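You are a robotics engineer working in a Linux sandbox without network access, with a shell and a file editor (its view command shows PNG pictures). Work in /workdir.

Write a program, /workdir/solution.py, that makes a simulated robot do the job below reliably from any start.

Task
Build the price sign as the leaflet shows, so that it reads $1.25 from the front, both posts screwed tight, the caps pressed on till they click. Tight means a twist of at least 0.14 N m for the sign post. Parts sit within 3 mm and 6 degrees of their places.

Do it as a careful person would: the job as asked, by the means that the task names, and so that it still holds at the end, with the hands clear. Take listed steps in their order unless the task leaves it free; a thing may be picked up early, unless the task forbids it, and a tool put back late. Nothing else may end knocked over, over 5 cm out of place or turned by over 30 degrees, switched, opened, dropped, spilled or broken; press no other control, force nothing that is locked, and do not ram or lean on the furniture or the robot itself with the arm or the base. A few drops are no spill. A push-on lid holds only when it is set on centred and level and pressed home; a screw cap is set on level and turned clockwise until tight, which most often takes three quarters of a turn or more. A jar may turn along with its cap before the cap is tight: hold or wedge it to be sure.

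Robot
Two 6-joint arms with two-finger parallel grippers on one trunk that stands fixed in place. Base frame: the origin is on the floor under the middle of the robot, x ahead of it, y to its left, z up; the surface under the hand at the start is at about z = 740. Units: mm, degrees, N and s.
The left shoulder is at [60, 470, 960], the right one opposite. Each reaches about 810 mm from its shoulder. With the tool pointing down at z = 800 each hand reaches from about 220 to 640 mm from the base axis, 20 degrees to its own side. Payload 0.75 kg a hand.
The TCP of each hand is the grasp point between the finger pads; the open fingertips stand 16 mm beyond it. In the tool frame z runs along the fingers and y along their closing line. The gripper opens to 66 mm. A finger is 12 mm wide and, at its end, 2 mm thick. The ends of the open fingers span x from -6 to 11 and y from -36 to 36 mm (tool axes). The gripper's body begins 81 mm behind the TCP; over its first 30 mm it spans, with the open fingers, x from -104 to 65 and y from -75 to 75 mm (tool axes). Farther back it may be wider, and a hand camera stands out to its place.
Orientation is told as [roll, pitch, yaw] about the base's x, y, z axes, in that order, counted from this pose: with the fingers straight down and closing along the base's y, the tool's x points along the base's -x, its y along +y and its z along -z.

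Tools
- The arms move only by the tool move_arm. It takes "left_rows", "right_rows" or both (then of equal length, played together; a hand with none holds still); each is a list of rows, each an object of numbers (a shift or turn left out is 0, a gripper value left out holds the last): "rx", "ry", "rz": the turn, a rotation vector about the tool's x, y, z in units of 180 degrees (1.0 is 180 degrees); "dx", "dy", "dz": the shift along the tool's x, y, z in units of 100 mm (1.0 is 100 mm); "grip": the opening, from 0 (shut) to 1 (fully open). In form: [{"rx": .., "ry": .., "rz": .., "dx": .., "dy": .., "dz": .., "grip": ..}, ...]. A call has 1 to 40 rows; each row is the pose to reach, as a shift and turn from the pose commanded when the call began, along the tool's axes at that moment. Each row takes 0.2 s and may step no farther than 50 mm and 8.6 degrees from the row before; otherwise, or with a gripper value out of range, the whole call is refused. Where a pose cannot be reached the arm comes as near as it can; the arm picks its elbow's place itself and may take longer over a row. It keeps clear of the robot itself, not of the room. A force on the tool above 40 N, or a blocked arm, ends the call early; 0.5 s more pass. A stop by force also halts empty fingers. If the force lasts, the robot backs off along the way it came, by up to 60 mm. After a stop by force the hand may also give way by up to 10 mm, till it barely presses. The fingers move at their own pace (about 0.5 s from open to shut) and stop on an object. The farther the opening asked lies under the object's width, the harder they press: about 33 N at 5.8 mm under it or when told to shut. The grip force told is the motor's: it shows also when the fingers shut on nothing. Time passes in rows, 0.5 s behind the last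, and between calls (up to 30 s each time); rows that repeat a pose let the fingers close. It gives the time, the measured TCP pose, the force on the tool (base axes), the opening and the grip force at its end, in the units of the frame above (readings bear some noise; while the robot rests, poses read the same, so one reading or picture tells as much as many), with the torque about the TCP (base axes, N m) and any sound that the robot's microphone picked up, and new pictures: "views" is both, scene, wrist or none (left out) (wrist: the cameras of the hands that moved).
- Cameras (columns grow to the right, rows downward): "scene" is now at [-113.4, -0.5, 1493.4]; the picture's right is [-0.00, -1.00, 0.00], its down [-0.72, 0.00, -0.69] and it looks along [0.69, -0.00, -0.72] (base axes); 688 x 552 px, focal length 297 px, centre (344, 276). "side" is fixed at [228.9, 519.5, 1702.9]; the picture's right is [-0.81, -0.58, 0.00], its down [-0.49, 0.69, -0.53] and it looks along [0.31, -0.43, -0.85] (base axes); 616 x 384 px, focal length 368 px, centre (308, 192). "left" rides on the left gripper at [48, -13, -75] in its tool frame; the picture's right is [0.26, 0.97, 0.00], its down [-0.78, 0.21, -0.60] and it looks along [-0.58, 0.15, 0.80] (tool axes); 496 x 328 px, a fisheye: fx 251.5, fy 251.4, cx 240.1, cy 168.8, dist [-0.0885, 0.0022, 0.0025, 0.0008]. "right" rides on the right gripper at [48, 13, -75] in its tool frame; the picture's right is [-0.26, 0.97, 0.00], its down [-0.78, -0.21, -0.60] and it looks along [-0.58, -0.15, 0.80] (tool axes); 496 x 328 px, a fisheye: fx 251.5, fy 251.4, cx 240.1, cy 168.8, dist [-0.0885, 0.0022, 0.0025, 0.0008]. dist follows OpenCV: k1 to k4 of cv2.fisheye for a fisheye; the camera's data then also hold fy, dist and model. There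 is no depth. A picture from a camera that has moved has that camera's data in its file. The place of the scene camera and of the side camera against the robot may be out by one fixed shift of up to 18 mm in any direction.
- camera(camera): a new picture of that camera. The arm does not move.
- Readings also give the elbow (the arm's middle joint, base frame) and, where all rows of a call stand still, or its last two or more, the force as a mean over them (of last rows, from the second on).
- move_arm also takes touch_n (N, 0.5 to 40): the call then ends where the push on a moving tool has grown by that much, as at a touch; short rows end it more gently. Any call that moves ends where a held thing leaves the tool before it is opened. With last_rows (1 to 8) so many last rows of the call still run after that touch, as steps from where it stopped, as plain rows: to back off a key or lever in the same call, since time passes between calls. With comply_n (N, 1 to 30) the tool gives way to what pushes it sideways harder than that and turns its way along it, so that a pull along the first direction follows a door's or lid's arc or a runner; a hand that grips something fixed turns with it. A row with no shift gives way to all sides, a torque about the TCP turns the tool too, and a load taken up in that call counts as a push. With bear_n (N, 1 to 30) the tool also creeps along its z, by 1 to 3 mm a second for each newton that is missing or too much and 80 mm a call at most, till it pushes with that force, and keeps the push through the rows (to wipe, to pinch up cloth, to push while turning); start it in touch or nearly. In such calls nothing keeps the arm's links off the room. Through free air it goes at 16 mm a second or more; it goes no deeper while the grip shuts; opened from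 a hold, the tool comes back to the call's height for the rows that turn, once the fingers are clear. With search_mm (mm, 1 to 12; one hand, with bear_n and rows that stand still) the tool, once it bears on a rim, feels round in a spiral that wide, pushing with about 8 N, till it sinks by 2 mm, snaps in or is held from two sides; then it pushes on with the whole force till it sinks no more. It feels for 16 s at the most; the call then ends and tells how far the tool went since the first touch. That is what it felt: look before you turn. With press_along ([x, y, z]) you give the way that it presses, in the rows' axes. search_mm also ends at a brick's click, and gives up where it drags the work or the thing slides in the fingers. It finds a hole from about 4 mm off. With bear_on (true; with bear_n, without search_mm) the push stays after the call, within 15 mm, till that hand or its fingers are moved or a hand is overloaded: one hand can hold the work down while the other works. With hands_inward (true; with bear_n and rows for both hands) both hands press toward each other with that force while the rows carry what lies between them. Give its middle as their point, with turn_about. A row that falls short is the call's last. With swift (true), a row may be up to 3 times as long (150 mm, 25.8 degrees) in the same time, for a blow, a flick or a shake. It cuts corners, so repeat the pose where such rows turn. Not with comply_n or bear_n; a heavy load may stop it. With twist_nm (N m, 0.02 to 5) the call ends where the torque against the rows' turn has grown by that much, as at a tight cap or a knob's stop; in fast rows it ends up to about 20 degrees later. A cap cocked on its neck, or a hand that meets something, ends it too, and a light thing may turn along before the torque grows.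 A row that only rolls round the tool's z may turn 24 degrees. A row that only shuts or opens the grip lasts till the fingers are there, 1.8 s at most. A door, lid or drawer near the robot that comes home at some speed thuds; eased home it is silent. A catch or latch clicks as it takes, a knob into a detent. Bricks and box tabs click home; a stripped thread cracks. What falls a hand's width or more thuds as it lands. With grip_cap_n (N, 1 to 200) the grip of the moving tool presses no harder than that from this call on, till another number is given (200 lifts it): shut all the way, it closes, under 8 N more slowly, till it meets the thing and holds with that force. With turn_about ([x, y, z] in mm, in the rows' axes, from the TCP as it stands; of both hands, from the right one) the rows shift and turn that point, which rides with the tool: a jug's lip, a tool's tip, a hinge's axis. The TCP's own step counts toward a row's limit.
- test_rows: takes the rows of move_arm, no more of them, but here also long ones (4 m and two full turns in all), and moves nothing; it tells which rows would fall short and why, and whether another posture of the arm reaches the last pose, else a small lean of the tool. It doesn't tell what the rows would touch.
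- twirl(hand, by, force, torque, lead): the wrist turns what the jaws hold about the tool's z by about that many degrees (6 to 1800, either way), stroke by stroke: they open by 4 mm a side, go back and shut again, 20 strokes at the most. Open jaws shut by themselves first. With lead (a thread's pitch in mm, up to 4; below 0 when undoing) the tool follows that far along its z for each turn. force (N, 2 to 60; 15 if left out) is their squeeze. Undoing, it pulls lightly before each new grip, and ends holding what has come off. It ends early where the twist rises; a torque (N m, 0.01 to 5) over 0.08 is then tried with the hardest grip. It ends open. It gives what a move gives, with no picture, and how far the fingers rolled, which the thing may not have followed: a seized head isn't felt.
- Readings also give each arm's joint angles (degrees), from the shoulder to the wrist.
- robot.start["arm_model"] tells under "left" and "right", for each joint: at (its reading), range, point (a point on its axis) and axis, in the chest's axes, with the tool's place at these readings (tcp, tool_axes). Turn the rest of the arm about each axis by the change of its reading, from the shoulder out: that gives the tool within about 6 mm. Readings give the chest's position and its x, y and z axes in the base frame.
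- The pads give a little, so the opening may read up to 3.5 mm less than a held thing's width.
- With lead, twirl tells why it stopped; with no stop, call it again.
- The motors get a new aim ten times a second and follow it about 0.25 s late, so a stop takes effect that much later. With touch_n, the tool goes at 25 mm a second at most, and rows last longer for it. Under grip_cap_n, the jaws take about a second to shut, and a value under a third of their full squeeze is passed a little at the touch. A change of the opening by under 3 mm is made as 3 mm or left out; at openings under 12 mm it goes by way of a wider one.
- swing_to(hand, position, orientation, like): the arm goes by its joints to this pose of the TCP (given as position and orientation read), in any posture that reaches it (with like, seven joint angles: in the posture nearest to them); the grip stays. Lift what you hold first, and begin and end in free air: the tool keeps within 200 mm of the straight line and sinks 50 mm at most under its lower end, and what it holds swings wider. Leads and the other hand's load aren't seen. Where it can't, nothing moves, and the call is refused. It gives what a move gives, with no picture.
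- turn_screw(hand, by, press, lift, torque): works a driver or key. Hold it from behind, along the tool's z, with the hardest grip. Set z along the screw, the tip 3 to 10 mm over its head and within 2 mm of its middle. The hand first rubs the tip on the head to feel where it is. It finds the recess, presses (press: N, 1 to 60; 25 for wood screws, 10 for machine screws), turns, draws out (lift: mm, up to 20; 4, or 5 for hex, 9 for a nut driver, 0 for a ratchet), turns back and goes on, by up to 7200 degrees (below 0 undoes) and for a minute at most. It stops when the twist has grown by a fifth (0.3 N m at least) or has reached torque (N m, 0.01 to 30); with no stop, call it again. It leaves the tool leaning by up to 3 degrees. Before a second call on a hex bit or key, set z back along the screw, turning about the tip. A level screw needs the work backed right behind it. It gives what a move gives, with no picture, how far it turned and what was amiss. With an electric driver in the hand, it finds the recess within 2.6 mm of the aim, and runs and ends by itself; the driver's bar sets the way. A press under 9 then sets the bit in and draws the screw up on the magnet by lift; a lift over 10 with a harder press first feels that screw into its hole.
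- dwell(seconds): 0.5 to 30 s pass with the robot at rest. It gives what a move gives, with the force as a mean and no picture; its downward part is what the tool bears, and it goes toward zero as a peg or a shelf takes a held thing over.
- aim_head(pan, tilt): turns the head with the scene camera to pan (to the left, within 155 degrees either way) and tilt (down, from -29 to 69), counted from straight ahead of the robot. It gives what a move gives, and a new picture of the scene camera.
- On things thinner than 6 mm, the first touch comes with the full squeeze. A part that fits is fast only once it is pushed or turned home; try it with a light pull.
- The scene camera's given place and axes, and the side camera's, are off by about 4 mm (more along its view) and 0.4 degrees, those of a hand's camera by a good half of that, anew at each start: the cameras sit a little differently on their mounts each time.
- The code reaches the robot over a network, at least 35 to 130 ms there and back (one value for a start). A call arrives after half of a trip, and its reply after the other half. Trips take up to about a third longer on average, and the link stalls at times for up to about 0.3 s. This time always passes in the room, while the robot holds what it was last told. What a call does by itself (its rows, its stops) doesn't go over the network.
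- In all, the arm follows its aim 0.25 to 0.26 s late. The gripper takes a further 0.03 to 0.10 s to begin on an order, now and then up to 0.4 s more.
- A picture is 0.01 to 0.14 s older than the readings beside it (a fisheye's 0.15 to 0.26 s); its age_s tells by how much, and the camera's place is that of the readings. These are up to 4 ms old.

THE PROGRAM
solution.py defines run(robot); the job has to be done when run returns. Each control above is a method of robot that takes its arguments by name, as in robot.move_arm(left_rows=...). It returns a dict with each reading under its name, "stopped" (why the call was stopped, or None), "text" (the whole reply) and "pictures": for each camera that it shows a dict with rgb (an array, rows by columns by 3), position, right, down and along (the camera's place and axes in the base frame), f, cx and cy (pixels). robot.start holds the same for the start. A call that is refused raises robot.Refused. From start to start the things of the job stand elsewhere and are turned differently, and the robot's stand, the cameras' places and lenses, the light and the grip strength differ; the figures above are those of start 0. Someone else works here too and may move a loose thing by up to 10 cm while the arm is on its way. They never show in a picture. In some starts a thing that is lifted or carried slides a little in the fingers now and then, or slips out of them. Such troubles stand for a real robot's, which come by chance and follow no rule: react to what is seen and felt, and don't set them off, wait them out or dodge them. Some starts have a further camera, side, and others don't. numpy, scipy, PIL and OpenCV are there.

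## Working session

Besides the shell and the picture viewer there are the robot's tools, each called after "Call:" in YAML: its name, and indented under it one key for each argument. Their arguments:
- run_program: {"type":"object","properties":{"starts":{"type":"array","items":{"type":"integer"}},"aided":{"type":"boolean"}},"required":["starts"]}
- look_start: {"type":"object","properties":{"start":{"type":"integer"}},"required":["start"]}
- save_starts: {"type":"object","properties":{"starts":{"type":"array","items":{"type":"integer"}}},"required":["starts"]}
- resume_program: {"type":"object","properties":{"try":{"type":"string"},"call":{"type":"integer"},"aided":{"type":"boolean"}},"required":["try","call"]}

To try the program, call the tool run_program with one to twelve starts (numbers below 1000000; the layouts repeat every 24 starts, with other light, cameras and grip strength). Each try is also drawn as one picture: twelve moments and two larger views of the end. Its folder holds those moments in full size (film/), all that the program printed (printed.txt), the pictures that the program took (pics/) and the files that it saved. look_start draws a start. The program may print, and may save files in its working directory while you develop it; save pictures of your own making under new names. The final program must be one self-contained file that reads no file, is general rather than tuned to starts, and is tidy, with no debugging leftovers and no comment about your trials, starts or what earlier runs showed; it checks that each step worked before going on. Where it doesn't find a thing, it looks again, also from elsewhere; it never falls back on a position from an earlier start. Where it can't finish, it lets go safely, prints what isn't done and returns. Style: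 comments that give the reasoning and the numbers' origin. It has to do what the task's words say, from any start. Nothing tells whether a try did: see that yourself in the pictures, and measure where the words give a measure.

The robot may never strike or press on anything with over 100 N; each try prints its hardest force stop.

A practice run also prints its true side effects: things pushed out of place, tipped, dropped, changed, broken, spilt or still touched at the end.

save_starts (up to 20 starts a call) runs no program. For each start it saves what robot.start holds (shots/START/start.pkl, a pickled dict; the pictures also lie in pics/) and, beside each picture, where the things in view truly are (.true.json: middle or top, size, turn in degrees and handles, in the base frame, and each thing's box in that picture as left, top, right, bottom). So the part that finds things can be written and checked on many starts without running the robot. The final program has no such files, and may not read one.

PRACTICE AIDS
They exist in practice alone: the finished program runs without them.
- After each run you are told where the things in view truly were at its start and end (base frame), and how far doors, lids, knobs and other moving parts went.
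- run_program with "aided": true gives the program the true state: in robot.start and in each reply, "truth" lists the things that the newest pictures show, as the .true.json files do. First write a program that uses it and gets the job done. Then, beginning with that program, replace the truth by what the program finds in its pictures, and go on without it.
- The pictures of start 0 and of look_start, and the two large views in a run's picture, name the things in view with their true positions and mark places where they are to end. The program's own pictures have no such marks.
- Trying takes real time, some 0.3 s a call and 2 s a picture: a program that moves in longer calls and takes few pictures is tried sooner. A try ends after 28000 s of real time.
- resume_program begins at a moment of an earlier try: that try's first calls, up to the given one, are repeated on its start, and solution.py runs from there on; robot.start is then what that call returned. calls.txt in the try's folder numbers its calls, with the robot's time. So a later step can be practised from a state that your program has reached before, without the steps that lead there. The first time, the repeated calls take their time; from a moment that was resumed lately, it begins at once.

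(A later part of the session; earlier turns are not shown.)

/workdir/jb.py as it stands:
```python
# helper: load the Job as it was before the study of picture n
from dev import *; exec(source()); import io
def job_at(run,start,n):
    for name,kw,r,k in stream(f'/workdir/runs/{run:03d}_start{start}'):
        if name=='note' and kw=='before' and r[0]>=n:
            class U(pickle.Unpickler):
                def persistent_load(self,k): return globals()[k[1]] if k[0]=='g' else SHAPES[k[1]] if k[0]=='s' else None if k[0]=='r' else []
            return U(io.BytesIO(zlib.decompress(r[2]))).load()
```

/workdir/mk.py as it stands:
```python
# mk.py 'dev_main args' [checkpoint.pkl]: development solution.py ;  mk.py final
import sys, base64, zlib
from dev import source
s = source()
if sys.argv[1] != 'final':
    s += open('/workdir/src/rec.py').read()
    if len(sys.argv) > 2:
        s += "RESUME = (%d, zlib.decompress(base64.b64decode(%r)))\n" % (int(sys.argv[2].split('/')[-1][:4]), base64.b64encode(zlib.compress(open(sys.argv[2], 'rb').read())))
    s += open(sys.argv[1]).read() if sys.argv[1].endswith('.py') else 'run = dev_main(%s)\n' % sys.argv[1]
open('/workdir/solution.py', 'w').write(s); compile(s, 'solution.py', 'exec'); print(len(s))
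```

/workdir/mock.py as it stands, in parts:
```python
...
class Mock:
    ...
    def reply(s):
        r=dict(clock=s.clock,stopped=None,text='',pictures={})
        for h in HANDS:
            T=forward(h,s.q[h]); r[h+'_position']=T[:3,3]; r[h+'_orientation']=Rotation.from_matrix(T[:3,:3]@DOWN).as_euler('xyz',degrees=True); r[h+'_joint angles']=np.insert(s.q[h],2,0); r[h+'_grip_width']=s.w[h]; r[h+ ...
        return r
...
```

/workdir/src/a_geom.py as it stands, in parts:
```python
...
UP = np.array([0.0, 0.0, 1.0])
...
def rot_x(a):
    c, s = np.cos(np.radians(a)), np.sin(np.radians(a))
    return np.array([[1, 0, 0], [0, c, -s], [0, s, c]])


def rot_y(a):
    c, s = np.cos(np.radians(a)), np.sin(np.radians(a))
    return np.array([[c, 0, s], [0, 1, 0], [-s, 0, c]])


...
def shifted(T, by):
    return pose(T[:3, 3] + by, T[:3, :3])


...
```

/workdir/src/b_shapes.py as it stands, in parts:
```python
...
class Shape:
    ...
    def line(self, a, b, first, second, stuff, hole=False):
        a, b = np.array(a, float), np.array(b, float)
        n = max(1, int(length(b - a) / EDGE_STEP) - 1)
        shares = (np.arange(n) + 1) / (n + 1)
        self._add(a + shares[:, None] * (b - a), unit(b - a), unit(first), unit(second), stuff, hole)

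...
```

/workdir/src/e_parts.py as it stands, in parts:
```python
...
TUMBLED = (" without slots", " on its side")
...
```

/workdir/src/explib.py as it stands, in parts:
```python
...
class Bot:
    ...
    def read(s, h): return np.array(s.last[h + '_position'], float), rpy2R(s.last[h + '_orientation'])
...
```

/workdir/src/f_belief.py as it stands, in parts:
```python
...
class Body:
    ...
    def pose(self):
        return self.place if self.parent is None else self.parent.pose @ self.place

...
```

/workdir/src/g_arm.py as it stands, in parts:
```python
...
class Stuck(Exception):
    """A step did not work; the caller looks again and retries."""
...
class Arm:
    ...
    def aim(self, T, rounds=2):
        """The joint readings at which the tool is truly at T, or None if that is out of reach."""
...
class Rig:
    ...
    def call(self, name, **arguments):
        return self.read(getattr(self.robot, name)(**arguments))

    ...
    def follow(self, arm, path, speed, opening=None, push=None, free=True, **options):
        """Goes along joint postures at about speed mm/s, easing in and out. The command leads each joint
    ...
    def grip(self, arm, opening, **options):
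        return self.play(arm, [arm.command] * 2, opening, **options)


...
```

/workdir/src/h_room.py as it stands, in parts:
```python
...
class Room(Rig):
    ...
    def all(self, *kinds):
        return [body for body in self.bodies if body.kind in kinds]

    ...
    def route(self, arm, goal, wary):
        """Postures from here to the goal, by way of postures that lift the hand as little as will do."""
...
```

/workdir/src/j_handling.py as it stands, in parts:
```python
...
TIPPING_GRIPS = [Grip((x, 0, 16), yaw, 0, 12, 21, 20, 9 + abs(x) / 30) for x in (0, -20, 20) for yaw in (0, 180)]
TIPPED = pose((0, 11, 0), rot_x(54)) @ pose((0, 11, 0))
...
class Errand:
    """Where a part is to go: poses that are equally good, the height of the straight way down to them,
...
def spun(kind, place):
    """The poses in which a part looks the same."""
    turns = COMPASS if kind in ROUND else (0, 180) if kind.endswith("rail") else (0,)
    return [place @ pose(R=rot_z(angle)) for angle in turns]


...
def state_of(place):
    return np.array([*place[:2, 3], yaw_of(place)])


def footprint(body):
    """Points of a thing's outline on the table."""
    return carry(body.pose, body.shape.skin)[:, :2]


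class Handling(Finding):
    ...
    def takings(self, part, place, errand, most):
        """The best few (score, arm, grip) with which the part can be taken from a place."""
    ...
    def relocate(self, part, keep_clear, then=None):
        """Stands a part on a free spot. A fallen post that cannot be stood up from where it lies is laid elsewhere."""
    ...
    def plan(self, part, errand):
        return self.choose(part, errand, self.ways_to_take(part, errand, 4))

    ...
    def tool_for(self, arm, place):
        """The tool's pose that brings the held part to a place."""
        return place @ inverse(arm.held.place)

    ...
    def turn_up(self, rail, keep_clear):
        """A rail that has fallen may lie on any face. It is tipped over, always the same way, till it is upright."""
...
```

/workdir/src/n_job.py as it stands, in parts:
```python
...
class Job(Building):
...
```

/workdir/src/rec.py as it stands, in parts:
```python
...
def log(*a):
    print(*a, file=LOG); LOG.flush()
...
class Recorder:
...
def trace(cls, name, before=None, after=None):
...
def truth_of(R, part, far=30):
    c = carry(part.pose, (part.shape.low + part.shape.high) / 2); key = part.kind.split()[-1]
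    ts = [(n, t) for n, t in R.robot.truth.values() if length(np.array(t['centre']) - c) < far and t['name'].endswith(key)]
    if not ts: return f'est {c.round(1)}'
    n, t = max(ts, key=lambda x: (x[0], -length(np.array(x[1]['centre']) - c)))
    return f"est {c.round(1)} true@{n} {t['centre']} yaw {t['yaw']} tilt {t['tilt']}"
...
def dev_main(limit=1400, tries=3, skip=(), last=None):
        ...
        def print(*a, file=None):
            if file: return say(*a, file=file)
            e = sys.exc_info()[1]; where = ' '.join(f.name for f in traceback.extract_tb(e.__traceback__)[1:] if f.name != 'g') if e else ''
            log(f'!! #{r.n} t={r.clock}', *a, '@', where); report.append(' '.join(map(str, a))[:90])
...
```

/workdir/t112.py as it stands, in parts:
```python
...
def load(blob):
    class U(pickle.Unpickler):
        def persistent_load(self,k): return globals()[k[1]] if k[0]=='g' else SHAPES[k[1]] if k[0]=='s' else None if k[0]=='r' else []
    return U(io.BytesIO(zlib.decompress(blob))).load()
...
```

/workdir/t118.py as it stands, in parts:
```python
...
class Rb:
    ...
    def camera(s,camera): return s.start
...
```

```bash
cd /workdir && cat rl.py; ls runs/034_start225/ck runs/036_start181/ck 2>/dev/null | head -50; sed -n 1,103p src/e_parts.py
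```

```text
# loose-rail views of runs with their truth
from t112 import *
import cv2
Body.tumbled = ""
def views(d, lo=0, hi=1e9, scene=False):
    pics = {}
    for name, kw, r, k in stream(d):
        if k > hi + 3: return
        if name == 'camera': pics = {k: r, **{a: b for a, b in pics.items() if a > k - 4}}
        if name == 'note' and kw == 'before' and r[0] in pics and lo <= r[0] <= hi and r[1] != 'scene':
            yield r[0], r[1], r[2], pics[r[0]]
def opened(hand, blob, reply):
    J = load(blob); a = J.arms[hand]; v = View(pic(reply['pictures'][hand])); mask_fingers(v, a.camera.place, a.opening)
    return J, a, v
def contrast(view, camera, xs, z, place, hiders):
    levels, seen = [], True
    for step in [(0, 0, 0), (0, -7.5, 1), (0, 7.5, 1)]:
        pixels, shown = in_sight(view, camera, carry(place, np.array([(x, 0, z - 1) for x in xs]) + step), hiders)
        levels.append(np.log(view.sample(view.rgb, pixels[None])[0].mean(1) + 8)); seen = seen & shown
    if seen.sum() < 4: return np.nan, np.nan
    return np.mean((np.mean(levels[1:], 0) - levels[0])[seen]), np.mean((np.min(levels[1:], 0) - levels[0])[seen])
runs/034_start225/ck:
0000_finding_the_parts.pkl
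0030_bringing_the_base_within_reach.pkl
0095_drop_0_of_the_tile_rail.pkl

runs/036_start181/ck:
0000_finding_the_parts.pkl
0021_bringing_the_base_within_reach.pkl
0093_screwing_on_the_right_post.pkl
0184_screwing_on_the_left_post.pkl
0317_tightening_the_right_post.pkl
0333_tightening_the_left_post.pkl
0349_the_tile_rail.pkl
0414_bringing_the_grooved_rail_within_reach.pkl
0462_the_tile____.pkl
0496_the_tile__1_.pkl
0530_the_tile____.pkl
0565_the_tile__2_.pkl
0599_the_tile__5_.pkl
0633_the_grooved_rail.pkl
# ---------------------------------------------------------------------------
# The kit, measured from close pictures. A part's origin is the middle of its underside;
# x runs to the right of someone who reads the sign, y to its back, z up.
# ---------------------------------------------------------------------------

BASE_TOP = 15.0
STUD_X, STUD_Y, STUD_TOP = 112.0, 7.5, 30.0
FOOT_SLOT_Y = -32.5
POST_FOOT, POST_SHOULDER, POST_TOP = 40.0, 114.0, 146.0
RAIL_HEIGHT = {"tile rail": 20.0, "grooved rail": 22.0}
RAIL_BORE = {"tile rail": 7.2, "grooved rail": 4.65}
TILE_HEIGHT, TILE_THICK = 72.0, 6.0
SLOT_X = (-74.0, -33.0, 0.0, 33.0, 74.0)
PRICE = "$1.25"
ROUND = ("post", "cap")
# What stands in the two holders: the tiles in their rack, of which one slot is narrow, and the cards in their stand.
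CONTENTS = {"rack": [("point tile" if x == 78 else "tile", (x, 0, 4)) for x in (-78, -26, 26, 78)]
            + [("tile", (x, 65, 36)) for x in (-52, 0, 52)],
            "stand": [("header card", (0, 22, 4.5)), ("foot card", (0, -22, 4.5))]}


def base_shape():
    """Only the edges of its top: the glossy sides mirror the table and merge with their shadow."""
    corners = np.array([(1, 1, 1), (-1, 1, 1), (-1, -1, 1), (1, -1, 1)]) * (131.7, 47.2, BASE_TOP - 0.4)  # less the rounding
    shape = Shape().solid(np.vstack([corners, corners * (1, 1, 0)]))
    for a, b in zip(corners, np.roll(corners, -1, 0)):
        out = 0.01 * unit(np.cross(b - a, UP))
        shape.line(a, b, out + UP, out - UP, BLUE)
    shape.slot(0, FOOT_SLOT_Y, BASE_TOP, 42.5, 6.3, BLUE)
    for x in (-STUD_X, STUD_X):
        shape.drum(x, STUD_Y, 3.6, BASE_TOP, STUD_TOP - 1, CHROME)
    return shape


def rail_shape(kind, slots=()):
    height, bore = RAIL_HEIGHT[kind], RAIL_BORE[kind]
    shape = Shape().box((-98, -10.95, 0), (98, 10.95, height - 0.3), DARK)
    for side in (-1, 1):
        shape.drum(side * STUD_X, 0, 12, 0, height, DARK).rim(side * STUD_X, 0, height, bore, 1, DARK, True)
        shape.block((side * 90, side * 108), (-8, 8), (0, height + 0.3))
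    for x, long, wide in slots:
        shape.slot(x, 0, height, long, wide, DARK)
    return shape


def post_shape(stuff, thickness=1.0, aside=0.0):
    shape = Shape()
    for radius, low, high in (13, 0, POST_FOOT), (6.5, POST_FOOT, POST_SHOULDER), (3.95, POST_SHOULDER, POST_TOP):
        shape.drum(aside * radius, 0, thickness * radius, low, high, stuff)
    return shape


def tile_shape(wide):
    return Shape().box((-wide / 2, -TILE_THICK / 2, 0), (wide / 2, TILE_THICK / 2, TILE_HEIGHT), YELLOW)


def cap_shape():
    dome = [(2.6 + 7.3 * np.cos(a), 14.7 + 7.3 * np.sin(a)) for a in np.radians(np.arange(0, 90, 1.5))]
    shape = Shape()
    shape.lathe(0, 0, [(9.9, z) for z in range(1, 15)] + dome, RED)
    shape.rim(0, 0, 0, 9.85, -1, RED, step=1.0)
    return shape.pillar(0, 0, 9.9, 0, 14.7).pillar(0, 0, 7, 14.7, 20.4).pillar(0, 0, 2.6, 20.4, 22)


def card_shape(top, tabs, tab_wide, tab_high, stuff):
    """top is the outline from the lower right corner round to the lower left one."""
    outline = list(top)
    shape = Shape().solid([(x, y, z) for x, z in top for y in (-2, 2)])
    for x in tabs:
        left, right = x - tab_wide / 2, x + tab_wide / 2
        outline += [(left, tab_high), (left, 0), (right, 0), (right, tab_high)]
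        shape.block((left, right), (-2, 2), (0, tab_high))
    return shape.plate(outline, 4, stuff)


def mirrored(half):
    return list(half) + [(-x, z) for x, z in half[::-1] if x]


SHAPES = {
    "base": base_shape(),
    "post": post_shape(CHROME),
    # Only the upper part shows, which mirrors the grey ceiling; the rest mirrors the table.
    "fallen post": post_shape(SILVER, 0.8, -0.28),
    "tile rail": rail_shape("tile rail", [(x, 37 if x else 21, 8.2) for x in SLOT_X]),
    "grooved rail": rail_shape("grooved rail", [(x, 31, 6.0) for x in (-49, 49)]),
    "tile": tile_shape(36),
    "point tile": tile_shape(20),
    "cap": cap_shape(),
    "header card": card_shape(mirrored([(95, 11)] + [(x, 81 - 14 * (x / 95) ** 2) for x in (95, 76, 57, 38, 19, 0)]),
                              (-50, 50), 31.5, 11, RED),
    "foot card": card_shape(mirrored([(42.2, 11), (45, 13.8), (45, 42.2), (42.2, 45)]), (0,), 41, 11, WHITE),
    "rack": Shape().box((-110, -17.7, 0), (110, 17.7, 17.2), SLATE).box((-110, 47.3, 0), (110, 82.7, 49), SLATE),
    "stand": Shape().box((-85.4, -37, 0), (85.4, 37, 14.7), SLATE),
}
# A rail that has fallen is drawn without slots till it is known to be upright. On its side it rests on its round
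# ends; its origin stays on the table, so that the same grips serve.
TUMBLED = (" without slots", " on its side")
SHAPES.update({kind + TUMBLED[0]: rail_shape(kind) for kind in RAIL_HEIGHT})
SHAPES.update({kind + TUMBLED[1]: Turned(rail_shape(kind), pose((0, height / 2, 12), rot_x(90)))
               for kind, height in RAIL_HEIGHT.items()})
```

```bash
cd /workdir && head -30 t112.py; cat > t128.py <<'EOF'
# planning of a tip from checkpoints
from rl import *
for d in sys.argv[1:]:
  for pat,kind in (('*the_tile_rail*','tile rail'),('*_the_grooved_rail.pkl','grooved rail')):
    f=glob.glob('runs/036_start%s/ck/%s'%(d,pat))
    if not f: continue
    J=load(zlib.compress(open(f[0],'rb').read())); rail=J.all(kind)[0]; rail.tumbled=TUMBLED[1]; t0=time.time()
    keep=footprint(J.base)
    spots = itertools.islice(J.spots(rail, pose(), keep), 0, 1500, 7)
    places=[place @ TIPPED for spot in spots for place in spun(rail.kind, spot)]; t1=time.time()
    errand = Errand(places, 30, suits=lambda grip: grip in TIPPING_GRIPS, play=6)
    step=J.plan(rail,errand); t2=time.time()
    print(d,kind,state_of(rail.pose).round(),len(places),'%.0fs %.0fs'%(t1-t0,t2-t1), step and (step[0].hand,step[1].point,step[1].yaw,state_of(step[2]).round(),(step[2]@step[1].place)[:3,2].round(2)), len(J.takings(rail,rail.pose,errand,4)))
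EOF
export OMP_NUM_THREADS=1; (timeout 550 python t128.py 179 180 181 182 > /tmp/a.txt 2>&1 & timeout 550 python t128.py 183 184 185 186 > /tmp/b.txt 2>&1; wait); cat /tmp/a.txt /tmp/b.txt | cut -c1-200
```

```text
from jb import *
def load(blob):
    class U(pickle.Unpickler):
        def persistent_load(self,k): return globals()[k[1]] if k[0]=='g' else SHAPES[k[1]] if k[0]=='s' else None if k[0]=='r' else []
    return U(io.BytesIO(zlib.decompress(blob))).load()
def fit(J,v,cam,b,slack,**k):
    m=J.belief.match(v,cam,b,J.hiders(cam,b,'shape' in k),slack,**k)
    return m, b.pose@nudge(m.moved) if m else None
if __name__=='__main__':
  for d,(miss,ls) in pickle.load(open('/tmp/head.pk','rb')).items():
    s=d.replace('start','')+' '+' '.join(miss.split()[:3])
    for n,h,blob,p in ls:
        J=load(blob); a=J.arms[h]; v=View(pic(p)); mask_fingers(v,a.camera.place,a.opening)
        card,rail=J.all('header card')[0],J.all('grooved rail')[0]; seat=J.header_seat()
        own=a.held is card
        mc,pc=fit(J,v,a.camera,card,np.diag(sigmas((1,1.5,1),0.6)**2))
        mr,pr=fit(J,v,a.camera,rail,np.diag(sigmas((1,1.5,1),0.3)**2))
        s+=' | '+('own' if own else 'obs')
        for m in (mc,mr): s+=' %.2f/%d d(%.1f %.1f %.1f) sd%.2f'%(m.share,len(m.outline.pixels),*( (m.moved[:3]*( (1,1,1) if m is mc or abs(yaw_of(rail.place))<90 else (-1,-1,1)))),np.sqrt(m.after[1,1])) if m else ' none'
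        if mc and mr: s+=' => y %.1f z %.1f'%tuple(gap(pr@seat.place,pc)[1:3])
    print(s)
179 tile rail [609. -22.  10.] 430 3s 0s None 0
179 grooved rail [301. -18. -60.] 430 2s 5s ('right', array([ 0.,  0., 16.]), 180, array([340., -63.,   0.]), array([ 0.  ,  0.81, -0.59])) 9
180 tile rail [ 420. -271.  116.] 430 3s 6s ('right', array([ 0.,  0., 16.]), 0, array([340., -63.,   0.]), array([ 0.  ,  0.81, -0.59])) 6
180 grooved rail [299. -41. -61.] 430 2s 9s ('right', array([ 0.,  0., 16.]), 180, array([340., -43.,   0.]), array([ 0.  ,  0.81, -0.59])) 9
181 tile rail [ 385. -265.   73.] 430 3s 3s ('right', array([ 0.,  0., 16.]), 0, array([400., -23.,   0.]), array([ 0.  ,  0.81, -0.59])) 6
181 grooved rail [299. -37. -60.] 430 2s 9s ('right', array([ 0.,  0., 16.]), 180, array([360., -43.,   0.]), array([ 0.  ,  0.81, -0.59])) 9
182 tile rail [ 282. -101.   95.] 430 3s 2s ('right', array([-20.,   0.,  16.]), 0, array([380.,  17.,   0.]), array([ 0.  ,  0.81, -0.59])) 6
182 grooved rail [301. -40. -60.] 430 3s 13s ('right', array([ 0.,  0., 16.]), 180, array([340., -23.,   0.]), array([ 0.  ,  0.81, -0.59])) 9
183 tile rail [ 355. -226.  151.] 430 2s 6s ('right', array([ 0.,  0., 16.]), 180, array([360., -43.,   0.]), array([ 0.  ,  0.81, -0.59])) 6
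183 grooved rail [300. -37. 120.] 430 3s 8s ('right', array([ 0.,  0., 16.]), 0, array([360., -63.,   0.]), array([ 0.  ,  0.81, -0.59])) 9
184 tile rail [258. -38. 105.] 430 2s 6s ('right', array([ 0.,  0., 16.]), 0, array([360., -23.,   0.]), array([ 0.  ,  0.81, -0.59])) 9
184 grooved rail [300. -39. -60.] 430 2s 10s ('right', array([ 0.,  0., 16.]), 180, array([340., -83.,   0.]), array([ 0.  ,  0.81, -0.59])) 9
185 tile rail [ 520. -290.  100.] 430 4s 1s ('right', array([20.,  0., 16.]), 0, array([ 497.,  -85., -105.]), array([ 0.78, -0.21, -0.59])) 6
185 grooved rail [302. -18. -60.] 430 2s 7s ('right', array([ 0.,  0., 16.]), 180, array([335., -43.,  15.]), array([-0.21,  0.78, -0.59])) 9
186 tile rail [ 491. -277.  104.] 430 3s 2s ('right', array([ 0.,  0., 16.]), 0, array([ 351., -265.,   30.]), array([-0.4 ,  0.7 , -0.59])) 6
186 grooved rail [321. -41. -45.] 430 3s 7s ('right', array([ 0.,  0., 16.]), 180, array([340., -63.,   0.]), array([ 0.  ,  0.81, -0.59])) 12
```

```bash
cd /workdir && cat > bak/ex_railtip.py <<'EOF'

_set_down0, _slots_up0, DROP = Handling.set_down, Handling.slots_up, {}
def true_rail(self, kind):
    r = self.robot.camera(camera='scene'); return [(t['centre'], t['yaw'], t['tilt']) for t in r.get('truth') or [] if t['name'] == kind]
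def set_down(self, arm, grip, place):
    if DROP.pop('armed', None):
        rng = DROP.setdefault('rng', np.random.default_rng(int(abs(self.robot.start['left_position'][0]) * 1000)))
        q = arm.aim(self.tool_for(arm, shifted(place, 25 * UP)))
        up = self.line(arm, shifted(arm.pose, rng.choice((25, 50, 75)) * UP) @ pose(R=rot_y(rng.uniform(-8, 8)) @ rot_x(rng.uniform(-25, 25))))
        if up: self.follow(arm, up, 80)
        if rng.random() < 0.5:
            path = self.route(arm, q, True) or self.route(arm, q, False)
            if path and len(path) > 3: self.follow(arm, path[:len(path) // 3], 150)
        log('DROP at', arm.held.kind, arm.held.pose[:3, 3], arm.held.pose[:3, 2])
        self.grip(arm, 30); self.call('dwell', seconds=0.6); self.grip(arm, 0)
        log('DROPPED', true_rail(self, arm.held.kind))
        raise Stuck('dropped on purpose')
    return _set_down0(self, arm, grip, place)
def slots_up(self, rail):
    out = False if DROP.pop('tip', None) else _slots_up0(self, rail)
    log('SLOTS', rail.kind, repr(rail.tumbled), out, truth_of(self, rail))
    return out
Handling.set_down, Handling.slots_up = set_down, slots_up
_contrast0 = slot_contrast
def slot_contrast(view, camera, kind, place, hiders):
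    out = _contrast0(view, camera, kind, place, hiders)
    if sys._getframe(1).f_code.co_name == 'slots_up': log('CONTRAST', kind, out)
    return out
trace(Handling, 'lower', lambda R, a, p: (a.hand, state_of(p), p[:3, 2]), lambda R, o, a, p: (a.held.pose[:3, 3] - p[:3, 3], R.reply[a.hand + '_contact_force']))
_steps0 = Job.steps
def steps(self):
    s = list(_steps0(self)); yield s[0]; yield s[1]
    def job(kind, i):
        rail = self.all(kind)[0]
        if DROP.get('n') != i:
            DROP['n'] = i
            if i == 0: DROP['tip'], rail.tumbled = True, TUMBLED[0]
            else: DROP['armed'] = True; self.relocate(rail, footprint(self.base))
        self.turn_up(rail, footprint(self.base))
        log('UP', kind, truth_of(self, rail))
    kinds = ('tile rail', 'grooved rail')[::1 if int(abs(self.robot.start['left_position'][0]) * 10) % 2 else -1]
    for i, kind in enumerate(kinds * 3):
        yield 'drop %d of the %s' % (i, kind), functools.partial(job, kind, i)
Job.steps = steps
run = dev_main(limit=850, tries=4)
EOF
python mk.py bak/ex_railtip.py
```

```text
166124
```

Call:
run_program:
  starts: [236,237,238,239,240,241,242,243,244,245]
  aided: true

```text
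start 236: the program ran to its end; ended at 771 s after 408 calls; force stops 0; side effects: none; picture: runs/037_start236/film.png
truly, at the start (base frame, mm): sign base middle [407.0, 86.0, 755.0], turned 29.0 degrees; tile rail middle [357.0, -244.0, 750.0], turned 53.0 degrees; five tile middle [588.0, -162.0, 780.0], turned -90.0 degrees; dollar tile middle [588.0, -266.0, 780.0], turned -90.0 degrees; point tile middle [588.0, -318.0, 780.0], turned -90.0 degrees; two tile middle [653.0, -188.0, 812.0], turned -90.0 degrees; one tile middle [653.0, -292.0, 812.0], turned -90.0 degrees; grooved rail middle [504.0, -179.0, 751.0], turned -82.0 degrees; red header card middle [660.0, 320.0, 786.0], turned -90.0 degrees; white foot card middle [616.0, 320.0, 767.0], turned -90.0 degrees; sign post middle [511.0, 228.0, 813.0], turned 103.0 degrees; sign post middle [409.0, 233.0, 813.0], turned 74.0 degrees; post cap middle [427.0, 284.0, 751.0], turned 107.0 degrees; post cap middle [496.0, 302.0, 751.0], turned 127.0 degrees; divider middle [513.0, -635.0, 773.0], turned 0.0 degrees; divider middle [513.0, -595.0, 773.0], turned 0.0 degrees
truly, at the end (base frame, mm): sign base middle [352.0, 117.0, 755.0], turned -18.0 degrees; tile rail middle [357.0, -74.0, 750.0], turned -64.0 degrees; five tile middle [588.0, -162.0, 780.0], turned -90.0 degrees; dollar tile middle [588.0, -266.0, 780.0], turned -90.0 degrees; point tile middle [588.0, -318.0, 780.0], turned -90.0 degrees; two tile middle [653.0, -188.0, 812.0], turned -90.0 degrees; one tile middle [653.0, -292.0, 812.0], turned -90.0 degrees; grooved rail middle [369.0, -261.0, 751.0], turned -179.0 degrees; red header card middle [660.0, 320.0, 786.0], turned -90.0 degrees; white foot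 card middle [616.0, 320.0, 767.0], turned -90.0 degrees; sign post middle [511.0, 228.0, 813.0], turned 103.0 degrees; sign post middle [409.0, 233.0, 813.0], turned 74.0 degrees; post cap middle [427.0, 284.0, 751.0], turned 107.0 degrees; post cap middle [496.0, 302.0, 751.0], turned 127.0 degrees; divider middle [513.0, -515.0, 773.0], turned 0.0 degrees; divider middle [513.0, -555.0, 773.0], turned 0.0 degrees
t=770.7 drop 1 of the grooved rail: dropped on purpose; drop 2 of the tile rail: dropped on purpose; drop 3 of the grooved rail: dropped on purpose; drop 3 of the grooved rail: the grooved rail is not where it was; drop 3 of the grooved rail: the grooved rail is not where it was; drop 3 of the grooved rail: the grooved rail is not where it was; FAILED drop 3 of the grooved rail; drop 4 of the tile rail: dropped on purpose; drop 5 of the grooved rail: dropped on purpose

start 237: the program ran to its end; ended at 744 s after 420 calls; force stops 0; side effects: none; picture: runs/037_start237/film.png
truly, at the start (base frame, mm): sign base middle [460.0, 68.0, 755.0], turned -128.0 degrees; tile rail middle [466.0, -277.0, 750.0], turned -94.0 degrees; five tile middle [588.0, -162.0, 780.0], turned -90.0 degrees; dollar tile middle [588.0, -266.0, 780.0], turned -90.0 degrees; point tile middle [588.0, -318.0, 780.0], turned -90.0 degrees; two tile middle [653.0, -188.0, 812.0], turned -90.0 degrees; one tile middle [653.0, -292.0, 812.0], turned -90.0 degrees; grooved rail middle [534.0, -256.0, 751.0], turned -94.0 degrees; red header card middle [660.0, 320.0, 786.0], turned -90.0 degrees; white foot card middle [616.0, 320.0, 767.0], turned -90.0 degrees; sign post middle [444.0, 263.0, 813.0], turned 87.0 degrees; sign post middle [511.0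, 345.0, 813.0], turned 72.0 degrees; post cap middle [336.0, 231.0, 751.0], turned 86.0 degrees; post cap middle [392.0, 514.0, 751.0], turned 115.0 degrees; divider middle [513.0, -635.0, 773.0], turned 0.0 degrees; divider middle [513.0, -595.0, 773.0], turned 0.0 degrees
truly, at the end (base frame, mm): sign base middle [340.0, 111.0, 755.0], turned -28.0 degrees; tile rail middle [410.0, -188.0, 750.0], turned -130.0 degrees; five tile middle [588.0, -162.0, 780.0], turned -90.0 degrees; dollar tile middle [588.0, -266.0, 780.0], turned -90.0 degrees; point tile middle [588.0, -318.0, 780.0], turned -90.0 degrees; two tile middle [653.0, -188.0, 812.0], turned -90.0 degrees; one tile middle [653.0, -292.0, 812.0], turned -90.0 degrees; grooved rail middle [341.0, -35.0, 751.0], turned -178.0 degrees; red header card middle [660.0, 320.0, 786.0], turned -90.0 degrees; white foot card middle [616.0, 320.0, 767.0], turned -90.0 degrees; sign post middle [444.0, 263.0, 813.0], turned 87.0 degrees; sign post middle [511.0, 345.0, 813.0], turned 72.0 degrees; post cap middle [336.0, 231.0, 751.0], turned 86.0 degrees; post cap middle [392.0, 514.0, 751.0], turned 115.0 degrees; divider middle [513.0, -515.0, 773.0], turned 0.0 degrees; divider middle [513.0, -555.0, 773.0], turned 0.0 degrees
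t=744.1 bringing the base within reach: the base is not where it was; drop 1 of the tile rail: dropped on purpose; drop 2 of the grooved rail: dropped on purpose; drop 3 of the tile rail: dropped on purpose; drop 4 of the grooved rail: dropped on purpose; drop 5 of the tile rail: dropped on purpose

start 238: the program ran to its end; ended at 851 s after 457 calls; force stops 0; side effects: none; picture: runs/037_start238/film.png
truly, at the start (base frame, mm): sign base middle [467.0, 43.0, 755.0], turned 18.0 degrees; tile rail middle [369.0, -224.0, 750.0], turned 98.0 degrees; five tile middle [588.0, -162.0, 780.0], turned -90.0 degrees; dollar tile middle [588.0, -266.0, 780.0], turned -90.0 degrees; point tile middle [588.0, -318.0, 780.0], turned -90.0 degrees; two tile middle [653.0, -188.0, 812.0], turned -90.0 degrees; one tile middle [653.0, -292.0, 812.0], turned -90.0 degrees; grooved rail middle [484.0, -284.0, 751.0], turned 99.0 degrees; red header card middle [660.0, 320.0, 786.0], turned -90.0 degrees; white foot card middle [616.0, 320.0, 767.0], turned -90.0 degrees; sign post middle [583.0, 227.0, 813.0], turned 51.0 degrees; sign post middle [406.0, 259.0, 813.0], turned 97.0 degrees; post cap middle [571.0, 373.0, 751.0], turned 104.0 degrees; post cap middle [455.0, 431.0, 751.0], turned 56.0 degrees; divider middle [513.0, -635.0, 773.0], turned 0.0 degrees; divider middle [513.0, -595.0, 773.0], turned 0.0 degrees
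truly, at the end (base frame, mm): sign base middle [346.0, 115.0, 755.0], turned -22.0 degrees; tile rail middle [418.0, -215.0, 750.0], turned 99.0 degrees; five tile middle [588.0, -162.0, 780.0], turned -90.0 degrees; dollar tile middle [588.0, -266.0, 780.0], turned -90.0 degrees; point tile middle [588.0, -318.0, 780.0], turned -90.0 degrees; two tile middle [653.0, -188.0, 812.0], turned -90.0 degrees; one tile middle [653.0, -292.0, 812.0], turned -90.0 degrees; grooved rail middle [443.0, -17.0, 751.0], turned 0.0 degrees; red header card middle [660.0, 320.0, 786.0], turned -90.0 degrees; white foot card middle [616.0, 320.0, 767.0], turned -90.0 degrees; sign post middle [583.0, 227.0, 813.0], turned 51.0 degrees; sign post middle [406.0, 259.0, 813.0], turned 97.0 degrees; post cap middle [571.0, 373.0, 751.0], turned 104.0 degrees; post cap middle [455.0, 431.0, 751.0], turned 56.0 degrees; divider middle [513.0, -515.0, 773.0], turned 0.0 degrees; three tile middle [588.0, -214.0, 780.0], turned -90.0 degrees
t=851.0 drop 1 of the tile rail: dropped on purpose; drop 2 of the grooved rail: dropped on purpose; drop 3 of the tile rail: dropped on purpose; drop 4 of the grooved rail: dropped on purpose; drop 4 of the grooved rail: the grooved rail is not where it was; drop 5 of the tile rail: dropped on purpose; EXC TimeUp()

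start 239: the program ran to its end; ended at 705 s after 362 calls; force stops 0; side effects: none; picture: runs/037_start239/film.png
truly, at the start (base frame, mm): sign base middle [379.0, 70.0, 755.0], turned -51.0 degrees; tile rail middle [684.0, -351.0, 750.0], turned 7.0 degrees; five tile middle [588.0, -112.0, 780.0], turned -90.0 degrees; dollar tile middle [588.0, -216.0, 780.0], turned -90.0 degrees; point tile middle [588.0, -268.0, 780.0], turned -90.0 degrees; two tile middle [653.0, -138.0, 812.0], turned -90.0 degrees; one tile middle [653.0, -242.0, 812.0], turned -90.0 degrees; grooved rail middle [539.0, -145.0, 751.0], turned 85.0 degrees; red header card middle [660.0, 370.0, 786.0], turned -90.0 degrees; white foot card middle [616.0, 370.0, 767.0], turned -90.0 degrees; sign post middle [483.0, 288.0, 813.0], turned 113.0 degrees; sign post middle [353.0, 301.0, 813.0], turned 59.0 degrees; post cap middle [449.0, 452.0, 751.0], turned 33.0 degrees; post cap middle [577.0, 503.0, 751.0], turned -69.0 degrees; divider middle [513.0, -585.0, 773.0], turned 0.0 degrees; divider middle [513.0, -545.0, 773.0], turned 0.0 degrees
truly, at the end (base frame, mm): sign base middle [342.0, 126.0, 755.0], turned -28.0 degrees; tile rail middle [347.0, -16.0, 760.0], turned 42.0 degrees; five tile middle [588.0, -112.0, 780.0], turned -90.0 degrees; dollar tile middle [588.0, -216.0, 780.0], turned -90.0 degrees; point tile middle [588.0, -268.0, 780.0], turned -90.0 degrees; two tile middle [653.0, -138.0, 812.0], turned -90.0 degrees; one tile middle [653.0, -242.0, 812.0], turned -90.0 degrees; grooved rail middle [388.0, -129.0, 751.0], turned -166.0 degrees; red header card middle [660.0, 370.0, 786.0], turned -90.0 degrees; white foot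 card middle [616.0, 370.0, 767.0], turned -90.0 degrees; sign post middle [483.0, 288.0, 813.0], turned 113.0 degrees; sign post middle [353.0, 301.0, 813.0], turned 59.0 degrees; post cap middle [449.0, 452.0, 751.0], turned 33.0 degrees; post cap middle [577.0, 503.0, 751.0], turned -69.0 degrees; divider middle [513.0, -465.0, 773.0], turned 0.0 degrees; divider middle [513.0, -505.0, 773.0], turned 0.0 degrees
t=704.9 drop 1 of the grooved rail: dropped on purpose; drop 2 of the tile rail: dropped on purpose; drop 3 of the grooved rail: dropped on purpose; drop 4 of the tile rail: dropped on purpose; drop 5 of the grooved rail: dropped on purpose

start 240: the program ran to its end; ended at 854 s after 426 calls; force stops 0; side effects: sign bar is still touched; picture: runs/037_start240/film.png
truly, at the start (base frame, mm): sign base middle [586.0, 107.0, 755.0], turned -66.0 degrees; tile rail middle [343.0, 66.0, 750.0], turned 88.0 degrees; five tile middle [588.0, -112.0, 780.0], turned -90.0 degrees; dollar tile middle [588.0, -216.0, 780.0], turned -90.0 degrees; point tile middle [588.0, -268.0, 780.0], turned -90.0 degrees; two tile middle [653.0, -138.0, 812.0], turned -90.0 degrees; one tile middle [653.0, -242.0, 812.0], turned -90.0 degrees; grooved rail middle [499.0, -236.0, 751.0], turned -95.0 degrees; red header card middle [660.0, 370.0, 786.0], turned -90.0 degrees; white foot card middle [616.0, 370.0, 767.0], turned -90.0 degrees; sign post middle [408.0, 303.0, 813.0], turned 87.0 degrees; sign post middle [424.0, 236.0, 813.0], turned 82.0 degrees; post cap middle [432.0, 460.0, 751.0], turned 56.0 degrees; post cap middle [532.0, 443.0, 751.0], turned -45.0 degrees; three tile middle [588.0, -164.0, 780.0], turned -90.0 degrees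; seven tile middle [653.0, -190.0, 812.0], turned -90.0 degrees
truly, at the end (base frame, mm): sign base middle [350.0, 117.0, 755.0], turned -18.0 degrees; tile rail middle [314.0, -41.0, 750.0], turned -41.0 degrees; five tile middle [588.0, -112.0, 780.0], turned -90.0 degrees; dollar tile middle [588.0, -216.0, 780.0], turned -90.0 degrees; point tile middle [588.0, -268.0, 780.0], turned -90.0 degrees; two tile middle [653.0, -138.0, 812.0], turned -90.0 degrees; one tile middle [653.0, -242.0, 812.0], turned -90.0 degrees; grooved rail middle [381.0, -175.0, 777.0], turned 180.0 degrees; red header card middle [660.0, 370.0, 786.0], turned -90.0 degrees; white foot card middle [616.0, 370.0, 767.0], turned -90.0 degrees; sign post middle [408.0, 303.0, 813.0], turned 87.0 degrees; sign post middle [424.0, 236.0, 813.0], turned 82.0 degrees; post cap middle [432.0, 460.0, 751.0], turned 56.0 degrees; post cap middle [532.0, 443.0, 751.0], turned -45.0 degrees; three tile middle [588.0, -164.0, 780.0], turned -90.0 degrees; seven tile middle [653.0, -190.0, 812.0], turned -90.0 degrees
t=854.2 bringing the base within reach: the base is not where it was; drop 1 of the tile rail: dropped on purpose; drop 2 of the grooved rail: the grooved rail is not where it was; drop 2 of the grooved rail: the right arm was stopped: stopped in row 20 (right hand): the; EXC TimeUp()

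start 241: the program ran to its end; ended at 719 s after 420 calls; force stops 0; side effects: none; picture: runs/037_start241/film.png
truly, at the start (base frame, mm): sign base middle [616.0, 59.0, 755.0], turned -105.0 degrees; tile rail middle [317.0, -144.0, 750.0], turned 94.0 degrees; five tile middle [588.0, -162.0, 780.0], turned -90.0 degrees; dollar tile middle [588.0, -266.0, 780.0], turned -90.0 degrees; point tile middle [588.0, -318.0, 780.0], turned -90.0 degrees; two tile middle [653.0, -188.0, 812.0], turned -90.0 degrees; one tile middle [653.0, -292.0, 812.0], turned -90.0 degrees; grooved rail middle [432.0, -286.0, 751.0], turned -101.0 degrees; red header card middle [660.0, 320.0, 786.0], turned -90.0 degrees; white foot card middle [616.0, 320.0, 767.0], turned -90.0 degrees; sign post middle [493.0, 161.0, 813.0], turned 108.0 degrees; sign post middle [374.0, 307.0, 813.0], turned 69.0 degrees; post cap middle [406.0, 364.0, 751.0], turned 60.0 degrees; post cap middle [468.0, 394.0, 751.0], turned 18.0 degrees; divider middle [513.0, -635.0, 773.0], turned 0.0 degrees; divider middle [513.0, -595.0, 773.0], turned 0.0 degrees
truly, at the end (base frame, mm): sign base middle [347.0, 111.0, 755.0], turned -22.0 degrees; tile rail middle [306.0, -151.0, 762.0], turned -60.0 degrees; five tile middle [588.0, -162.0, 780.0], turned -90.0 degrees; dollar tile middle [588.0, -266.0, 780.0], turned -90.0 degrees; point tile middle [588.0, -318.0, 780.0], turned -90.0 degrees; two tile middle [653.0, -188.0, 812.0], turned -90.0 degrees; one tile middle [653.0, -292.0, 812.0], turned -90.0 degrees; grooved rail middle [384.0, -235.0, 751.0], turned -130.0 degrees; red header card middle [660.0, 320.0, 786.0], turned -90.0 degrees; white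 foot card middle [616.0, 320.0, 767.0], turned -90.0 degrees; sign post middle [339.0, 420.0, 813.0], turned 108.0 degrees; sign post middle [374.0, 307.0, 813.0], turned 69.0 degrees; post cap middle [406.0, 364.0, 751.0], turned 60.0 degrees; post cap middle [468.0, 394.0, 751.0], turned 18.0 degrees; divider middle [513.0, -515.0, 773.0], turned 0.0 degrees; divider middle [513.0, -555.0, 773.0], turned 0.0 degrees
t=719.4 drop 0 of the grooved rail: the grooved rail is not where it was; drop 1 of the tile rail: dropped on purpose; drop 2 of the grooved rail: dropped on purpose; drop 3 of the tile rail: dropped on purpose; drop 4 of the grooved rail: dropped on purpose; drop 5 of the tile rail: dropped on purpose

start 242: the program ran to its end; ended at 637 s after 362 calls; force stops 0; side effects: none; picture: runs/037_start242/film.png
truly, at the start (base frame, mm): sign base middle [494.0, 33.0, 755.0], turned 108.0 degrees; tile rail middle [512.0, -293.0, 750.0], turned 79.0 degrees; five tile middle [588.0, -162.0, 780.0], turned -90.0 degrees; dollar tile middle [588.0, -266.0, 780.0], turned -90.0 degrees; point tile middle [588.0, -318.0, 780.0], turned -90.0 degrees; two tile middle [653.0, -188.0, 812.0], turned -90.0 degrees; one tile middle [653.0, -292.0, 812.0], turned -90.0 degrees; grooved rail middle [321.0, -207.0, 751.0], turned -64.0 degrees; red header card middle [660.0, 320.0, 786.0], turned -90.0 degrees; white foot card middle [616.0, 320.0, 767.0], turned -90.0 degrees; sign post middle [379.0, 220.0, 813.0], turned 115.0 degrees; sign post middle [520.0, 215.0, 813.0], turned 78.0 degrees; post cap middle [509.0, 312.0, 751.0], turned -102.0 degrees; post cap middle [499.0, 412.0, 751.0], turned 70.0 degrees; divider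 middle [513.0, -635.0, 773.0], turned 0.0 degrees; slotted shelf base middle [565.0, -810.0, 748.0], turned -90.0 degrees
truly, at the end (base frame, mm): sign base middle [359.0, 98.0, 755.0], turned -13.0 degrees; tile rail middle [418.0, -134.0, 750.0], turned 88.0 degrees; five tile middle [588.0, -162.0, 780.0], turned -90.0 degrees; dollar tile middle [588.0, -266.0, 780.0], turned -90.0 degrees; point tile middle [588.0, -318.0, 780.0], turned -90.0 degrees; two tile middle [653.0, -188.0, 812.0], turned -90.0 degrees; one tile middle [653.0, -292.0, 812.0], turned -90.0 degrees; grooved rail middle [335.0, -40.0, 760.0], turned -79.0 degrees; red header card middle [660.0, 320.0, 786.0], turned -90.0 degrees; white foot card middle [616.0, 320.0, 767.0], turned -90.0 degrees; sign post middle [379.0, 220.0, 813.0], turned 115.0 degrees; sign post middle [520.0, 215.0, 813.0], turned 78.0 degrees; post cap middle [509.0, 312.0, 751.0], turned -102.0 degrees; post cap middle [499.0, 412.0, 751.0], turned 70.0 degrees; divider middle [513.0, -515.0, 773.0], turned 0.0 degrees; divider middle [513.0, -555.0, 773.0], turned 0.0 degrees
t=637.4 drop 1 of the tile rail: dropped on purpose; drop 2 of the grooved rail: dropped on purpose; drop 3 of the tile rail: dropped on purpose; drop 4 of the grooved rail: dropped on purpose; drop 5 of the tile rail: dropped on purpose

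start 243: the program ran to its end; ended at 747 s after 408 calls; force stops 0; side effects: none; picture: runs/037_start243/film.png
truly, at the start (base frame, mm): sign base middle [571.0, 64.0, 755.0], turned 73.0 degrees; tile rail middle [338.0, -89.0, 750.0], turned 103.0 degrees; five tile middle [588.0, -162.0, 780.0], turned -90.0 degrees; dollar tile middle [588.0, -266.0, 780.0], turned -90.0 degrees; point tile middle [588.0, -318.0, 780.0], turned -90.0 degrees; two tile middle [653.0, -188.0, 812.0], turned -90.0 degrees; one tile middle [653.0, -292.0, 812.0], turned -90.0 degrees; grooved rail middle [435.0, -165.0, 751.0], turned -88.0 degrees; red header card middle [660.0, 320.0, 786.0], turned -90.0 degrees; white foot card middle [616.0, 320.0, 767.0], turned -90.0 degrees; sign post middle [580.0, 288.0, 813.0], turned 58.0 degrees; sign post middle [577.0, 350.0, 813.0], turned 68.0 degrees; post cap middle [466.0, 349.0, 751.0], turned -140.0 degrees; post cap middle [542.0, 495.0, 751.0], turned 93.0 degrees; three tile middle [588.0, -214.0, 780.0], turned -90.0 degrees; seven tile middle [653.0, -240.0, 812.0], turned -90.0 degrees
truly, at the end (base frame, mm): sign base middle [358.0, 105.0, 755.0], turned -16.0 degrees; tile rail middle [340.0, -243.0, 750.0], turned 15.0 degrees; five tile middle [588.0, -162.0, 780.0], turned -90.0 degrees; dollar tile middle [588.0, -266.0, 780.0], turned -90.0 degrees; point tile middle [588.0, -318.0, 780.0], turned -90.0 degrees; two tile middle [653.0, -188.0, 812.0], turned -90.0 degrees; one tile middle [653.0, -292.0, 812.0], turned -90.0 degrees; grooved rail middle [379.0, -85.0, 751.0], turned -159.0 degrees; red header card middle [660.0, 320.0, 786.0], turned -90.0 degrees;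 white foot card middle [616.0, 320.0, 767.0], turned -90.0 degrees; sign post middle [580.0, 288.0, 813.0], turned 58.0 degrees; sign post middle [577.0, 350.0, 813.0], turned 68.0 degrees; post cap middle [466.0, 349.0, 751.0], turned -140.0 degrees; post cap middle [542.0, 495.0, 751.0], turned 93.0 degrees; divider middle [513.0, -515.0, 773.0], turned 0.0 degrees; divider middle [513.0, -555.0, 773.0], turned 0.0 degrees
t=746.8 bringing the base within reach: the base is not where it was; drop 1 of the grooved rail: dropped on purpose; drop 2 of the tile rail: dropped on purpose; drop 3 of the grooved rail: dropped on purpose; drop 4 of the tile rail: dropped on purpose; drop 5 of the grooved rail: dropped on purpose

start 244: the program ran to its end; ended at 747 s after 425 calls; force stops 0; side effects: none; picture: runs/037_start244/film.png
truly, at the start (base frame, mm): sign base middle [579.0, 113.0, 755.0], turned -13.0 degrees; tile rail middle [381.0, 118.0, 750.0], turned 97.0 degrees; five tile middle [588.0, -162.0, 780.0], turned -90.0 degrees; dollar tile middle [588.0, -266.0, 780.0], turned -90.0 degrees; point tile middle [588.0, -318.0, 780.0], turned -90.0 degrees; two tile middle [653.0, -188.0, 812.0], turned -90.0 degrees; one tile middle [653.0, -292.0, 812.0], turned -90.0 degrees; grooved rail middle [367.0, -316.0, 751.0], turned -122.0 degrees; red header card middle [660.0, 320.0, 786.0], turned -90.0 degrees; white foot card middle [616.0, 320.0, 767.0], turned -90.0 degrees; sign post middle [521.0, 245.0, 813.0], turned 110.0 degrees; sign post middle [468.0, 251.0, 813.0], turned 111.0 degrees; post cap middle [526.0, 291.0, 751.0], turned 115.0 degrees; post cap middle [519.0, 351.0, 751.0], turned 98.0 degrees;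 divider middle [513.0, -635.0, 773.0], turned 0.0 degrees; slotted shelf base middle [565.0, -810.0, 748.0], turned -90.0 degrees
truly, at the end (base frame, mm): sign base middle [365.0, 117.0, 755.0], turned -23.0 degrees; tile rail middle [456.0, -85.0, 750.0], turned -77.0 degrees; five tile middle [588.0, -162.0, 780.0], turned -90.0 degrees; dollar tile middle [588.0, -266.0, 780.0], turned -90.0 degrees; point tile middle [588.0, -318.0, 780.0], turned -90.0 degrees; two tile middle [653.0, -188.0, 812.0], turned -90.0 degrees; one tile middle [653.0, -292.0, 812.0], turned -90.0 degrees; grooved rail middle [375.0, -307.0, 751.0], turned -149.0 degrees; red header card middle [660.0, 320.0, 786.0], turned -90.0 degrees; white foot card middle [616.0, 320.0, 767.0], turned -90.0 degrees; sign post middle [521.0, 245.0, 813.0], turned 110.0 degrees; sign post middle [468.0, 251.0, 813.0], turned 111.0 degrees; post cap middle [526.0, 291.0, 751.0], turned 115.0 degrees; post cap middle [519.0, 351.0, 751.0], turned 98.0 degrees; divider middle [513.0, -515.0, 773.0], turned 0.0 degrees; divider middle [513.0, -555.0, 773.0], turned 0.0 degrees
t=746.9 bringing the base within reach: the base is not where it was; drop 1 of the grooved rail: dropped on purpose; drop 2 of the tile rail: dropped on purpose; drop 3 of the grooved rail: dropped on purpose; drop 4 of the tile rail: dropped on purpose; drop 5 of the grooved rail: dropped on purpose

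start 245: the program ran to its end; ended at 851 s after 457 calls; force stops 0; side effects: none; picture: runs/037_start245/film.png
truly, at the start (base frame, mm): sign base middle [355.0, 120.0, 755.0], turned 75.0 degrees; tile rail middle [473.0, -227.0, 750.0], turned -96.0 degrees; five tile middle [588.0, -162.0, 780.0], turned -90.0 degrees; dollar tile middle [588.0, -266.0, 780.0], turned -90.0 degrees; point tile middle [588.0, -318.0, 780.0], turned -90.0 degrees; two tile middle [653.0, -188.0, 812.0], turned -90.0 degrees; one tile middle [653.0, -292.0, 812.0], turned -90.0 degrees; grooved rail middle [355.0, -162.0, 751.0], turned -58.0 degrees; red header card middle [660.0, 320.0, 786.0], turned -90.0 degrees; white foot card middle [616.0, 320.0, 767.0], turned -90.0 degrees; sign post middle [508.0, 223.0, 813.0], turned 93.0 degrees; sign post middle [382.0, 321.0, 813.0], turned 122.0 degrees; post cap middle [449.0, 377.0, 751.0], turned -173.0 degrees; post cap middle [558.0, 440.0, 751.0], turned 121.0 degrees; three tile middle [588.0, -214.0, 780.0], turned -90.0 degrees
truly, at the end (base frame, mm): sign base middle [357.0, 115.0, 755.0], turned -20.0 degrees; tile rail middle [521.0, -110.0, 750.0], turned 86.0 degrees; five tile middle [588.0, -162.0, 780.0], turned -90.0 degrees; dollar tile middle [588.0, -266.0, 780.0], turned -90.0 degrees; point tile middle [588.0, -318.0, 780.0], turned -90.0 degrees; two tile middle [653.0, -188.0, 812.0], turned -90.0 degrees; one tile middle [653.0, -292.0, 812.0], turned -90.0 degrees; grooved rail middle [363.0, -93.0, 751.0], turned -165.0 degrees; red header card middle [660.0, 320.0, 786.0], turned -90.0 degrees; white foot card middle [616.0, 320.0, 767.0], turned -90.0 degrees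; sign post middle [508.0, 223.0, 813.0], turned 93.0 degrees; sign post middle [382.0, 321.0, 813.0], turned 122.0 degrees; post cap middle [449.0, 377.0, 751.0], turned -173.0 degrees; post cap middle [558.0, 440.0, 751.0], turned 121.0 degrees; three tile middle [588.0, -214.0, 780.0], turned -90.0 degrees; seven tile middle [653.0, -240.0, 812.0], turned -90.0 degrees
t=851.1 drop 1 of the grooved rail: dropped on purpose; drop 2 of the tile rail: dropped on purpose; drop 3 of the grooved rail: dropped on purpose; drop 3 of the grooved rail: the grooved rail has slipped out; EXC TimeUp()
```

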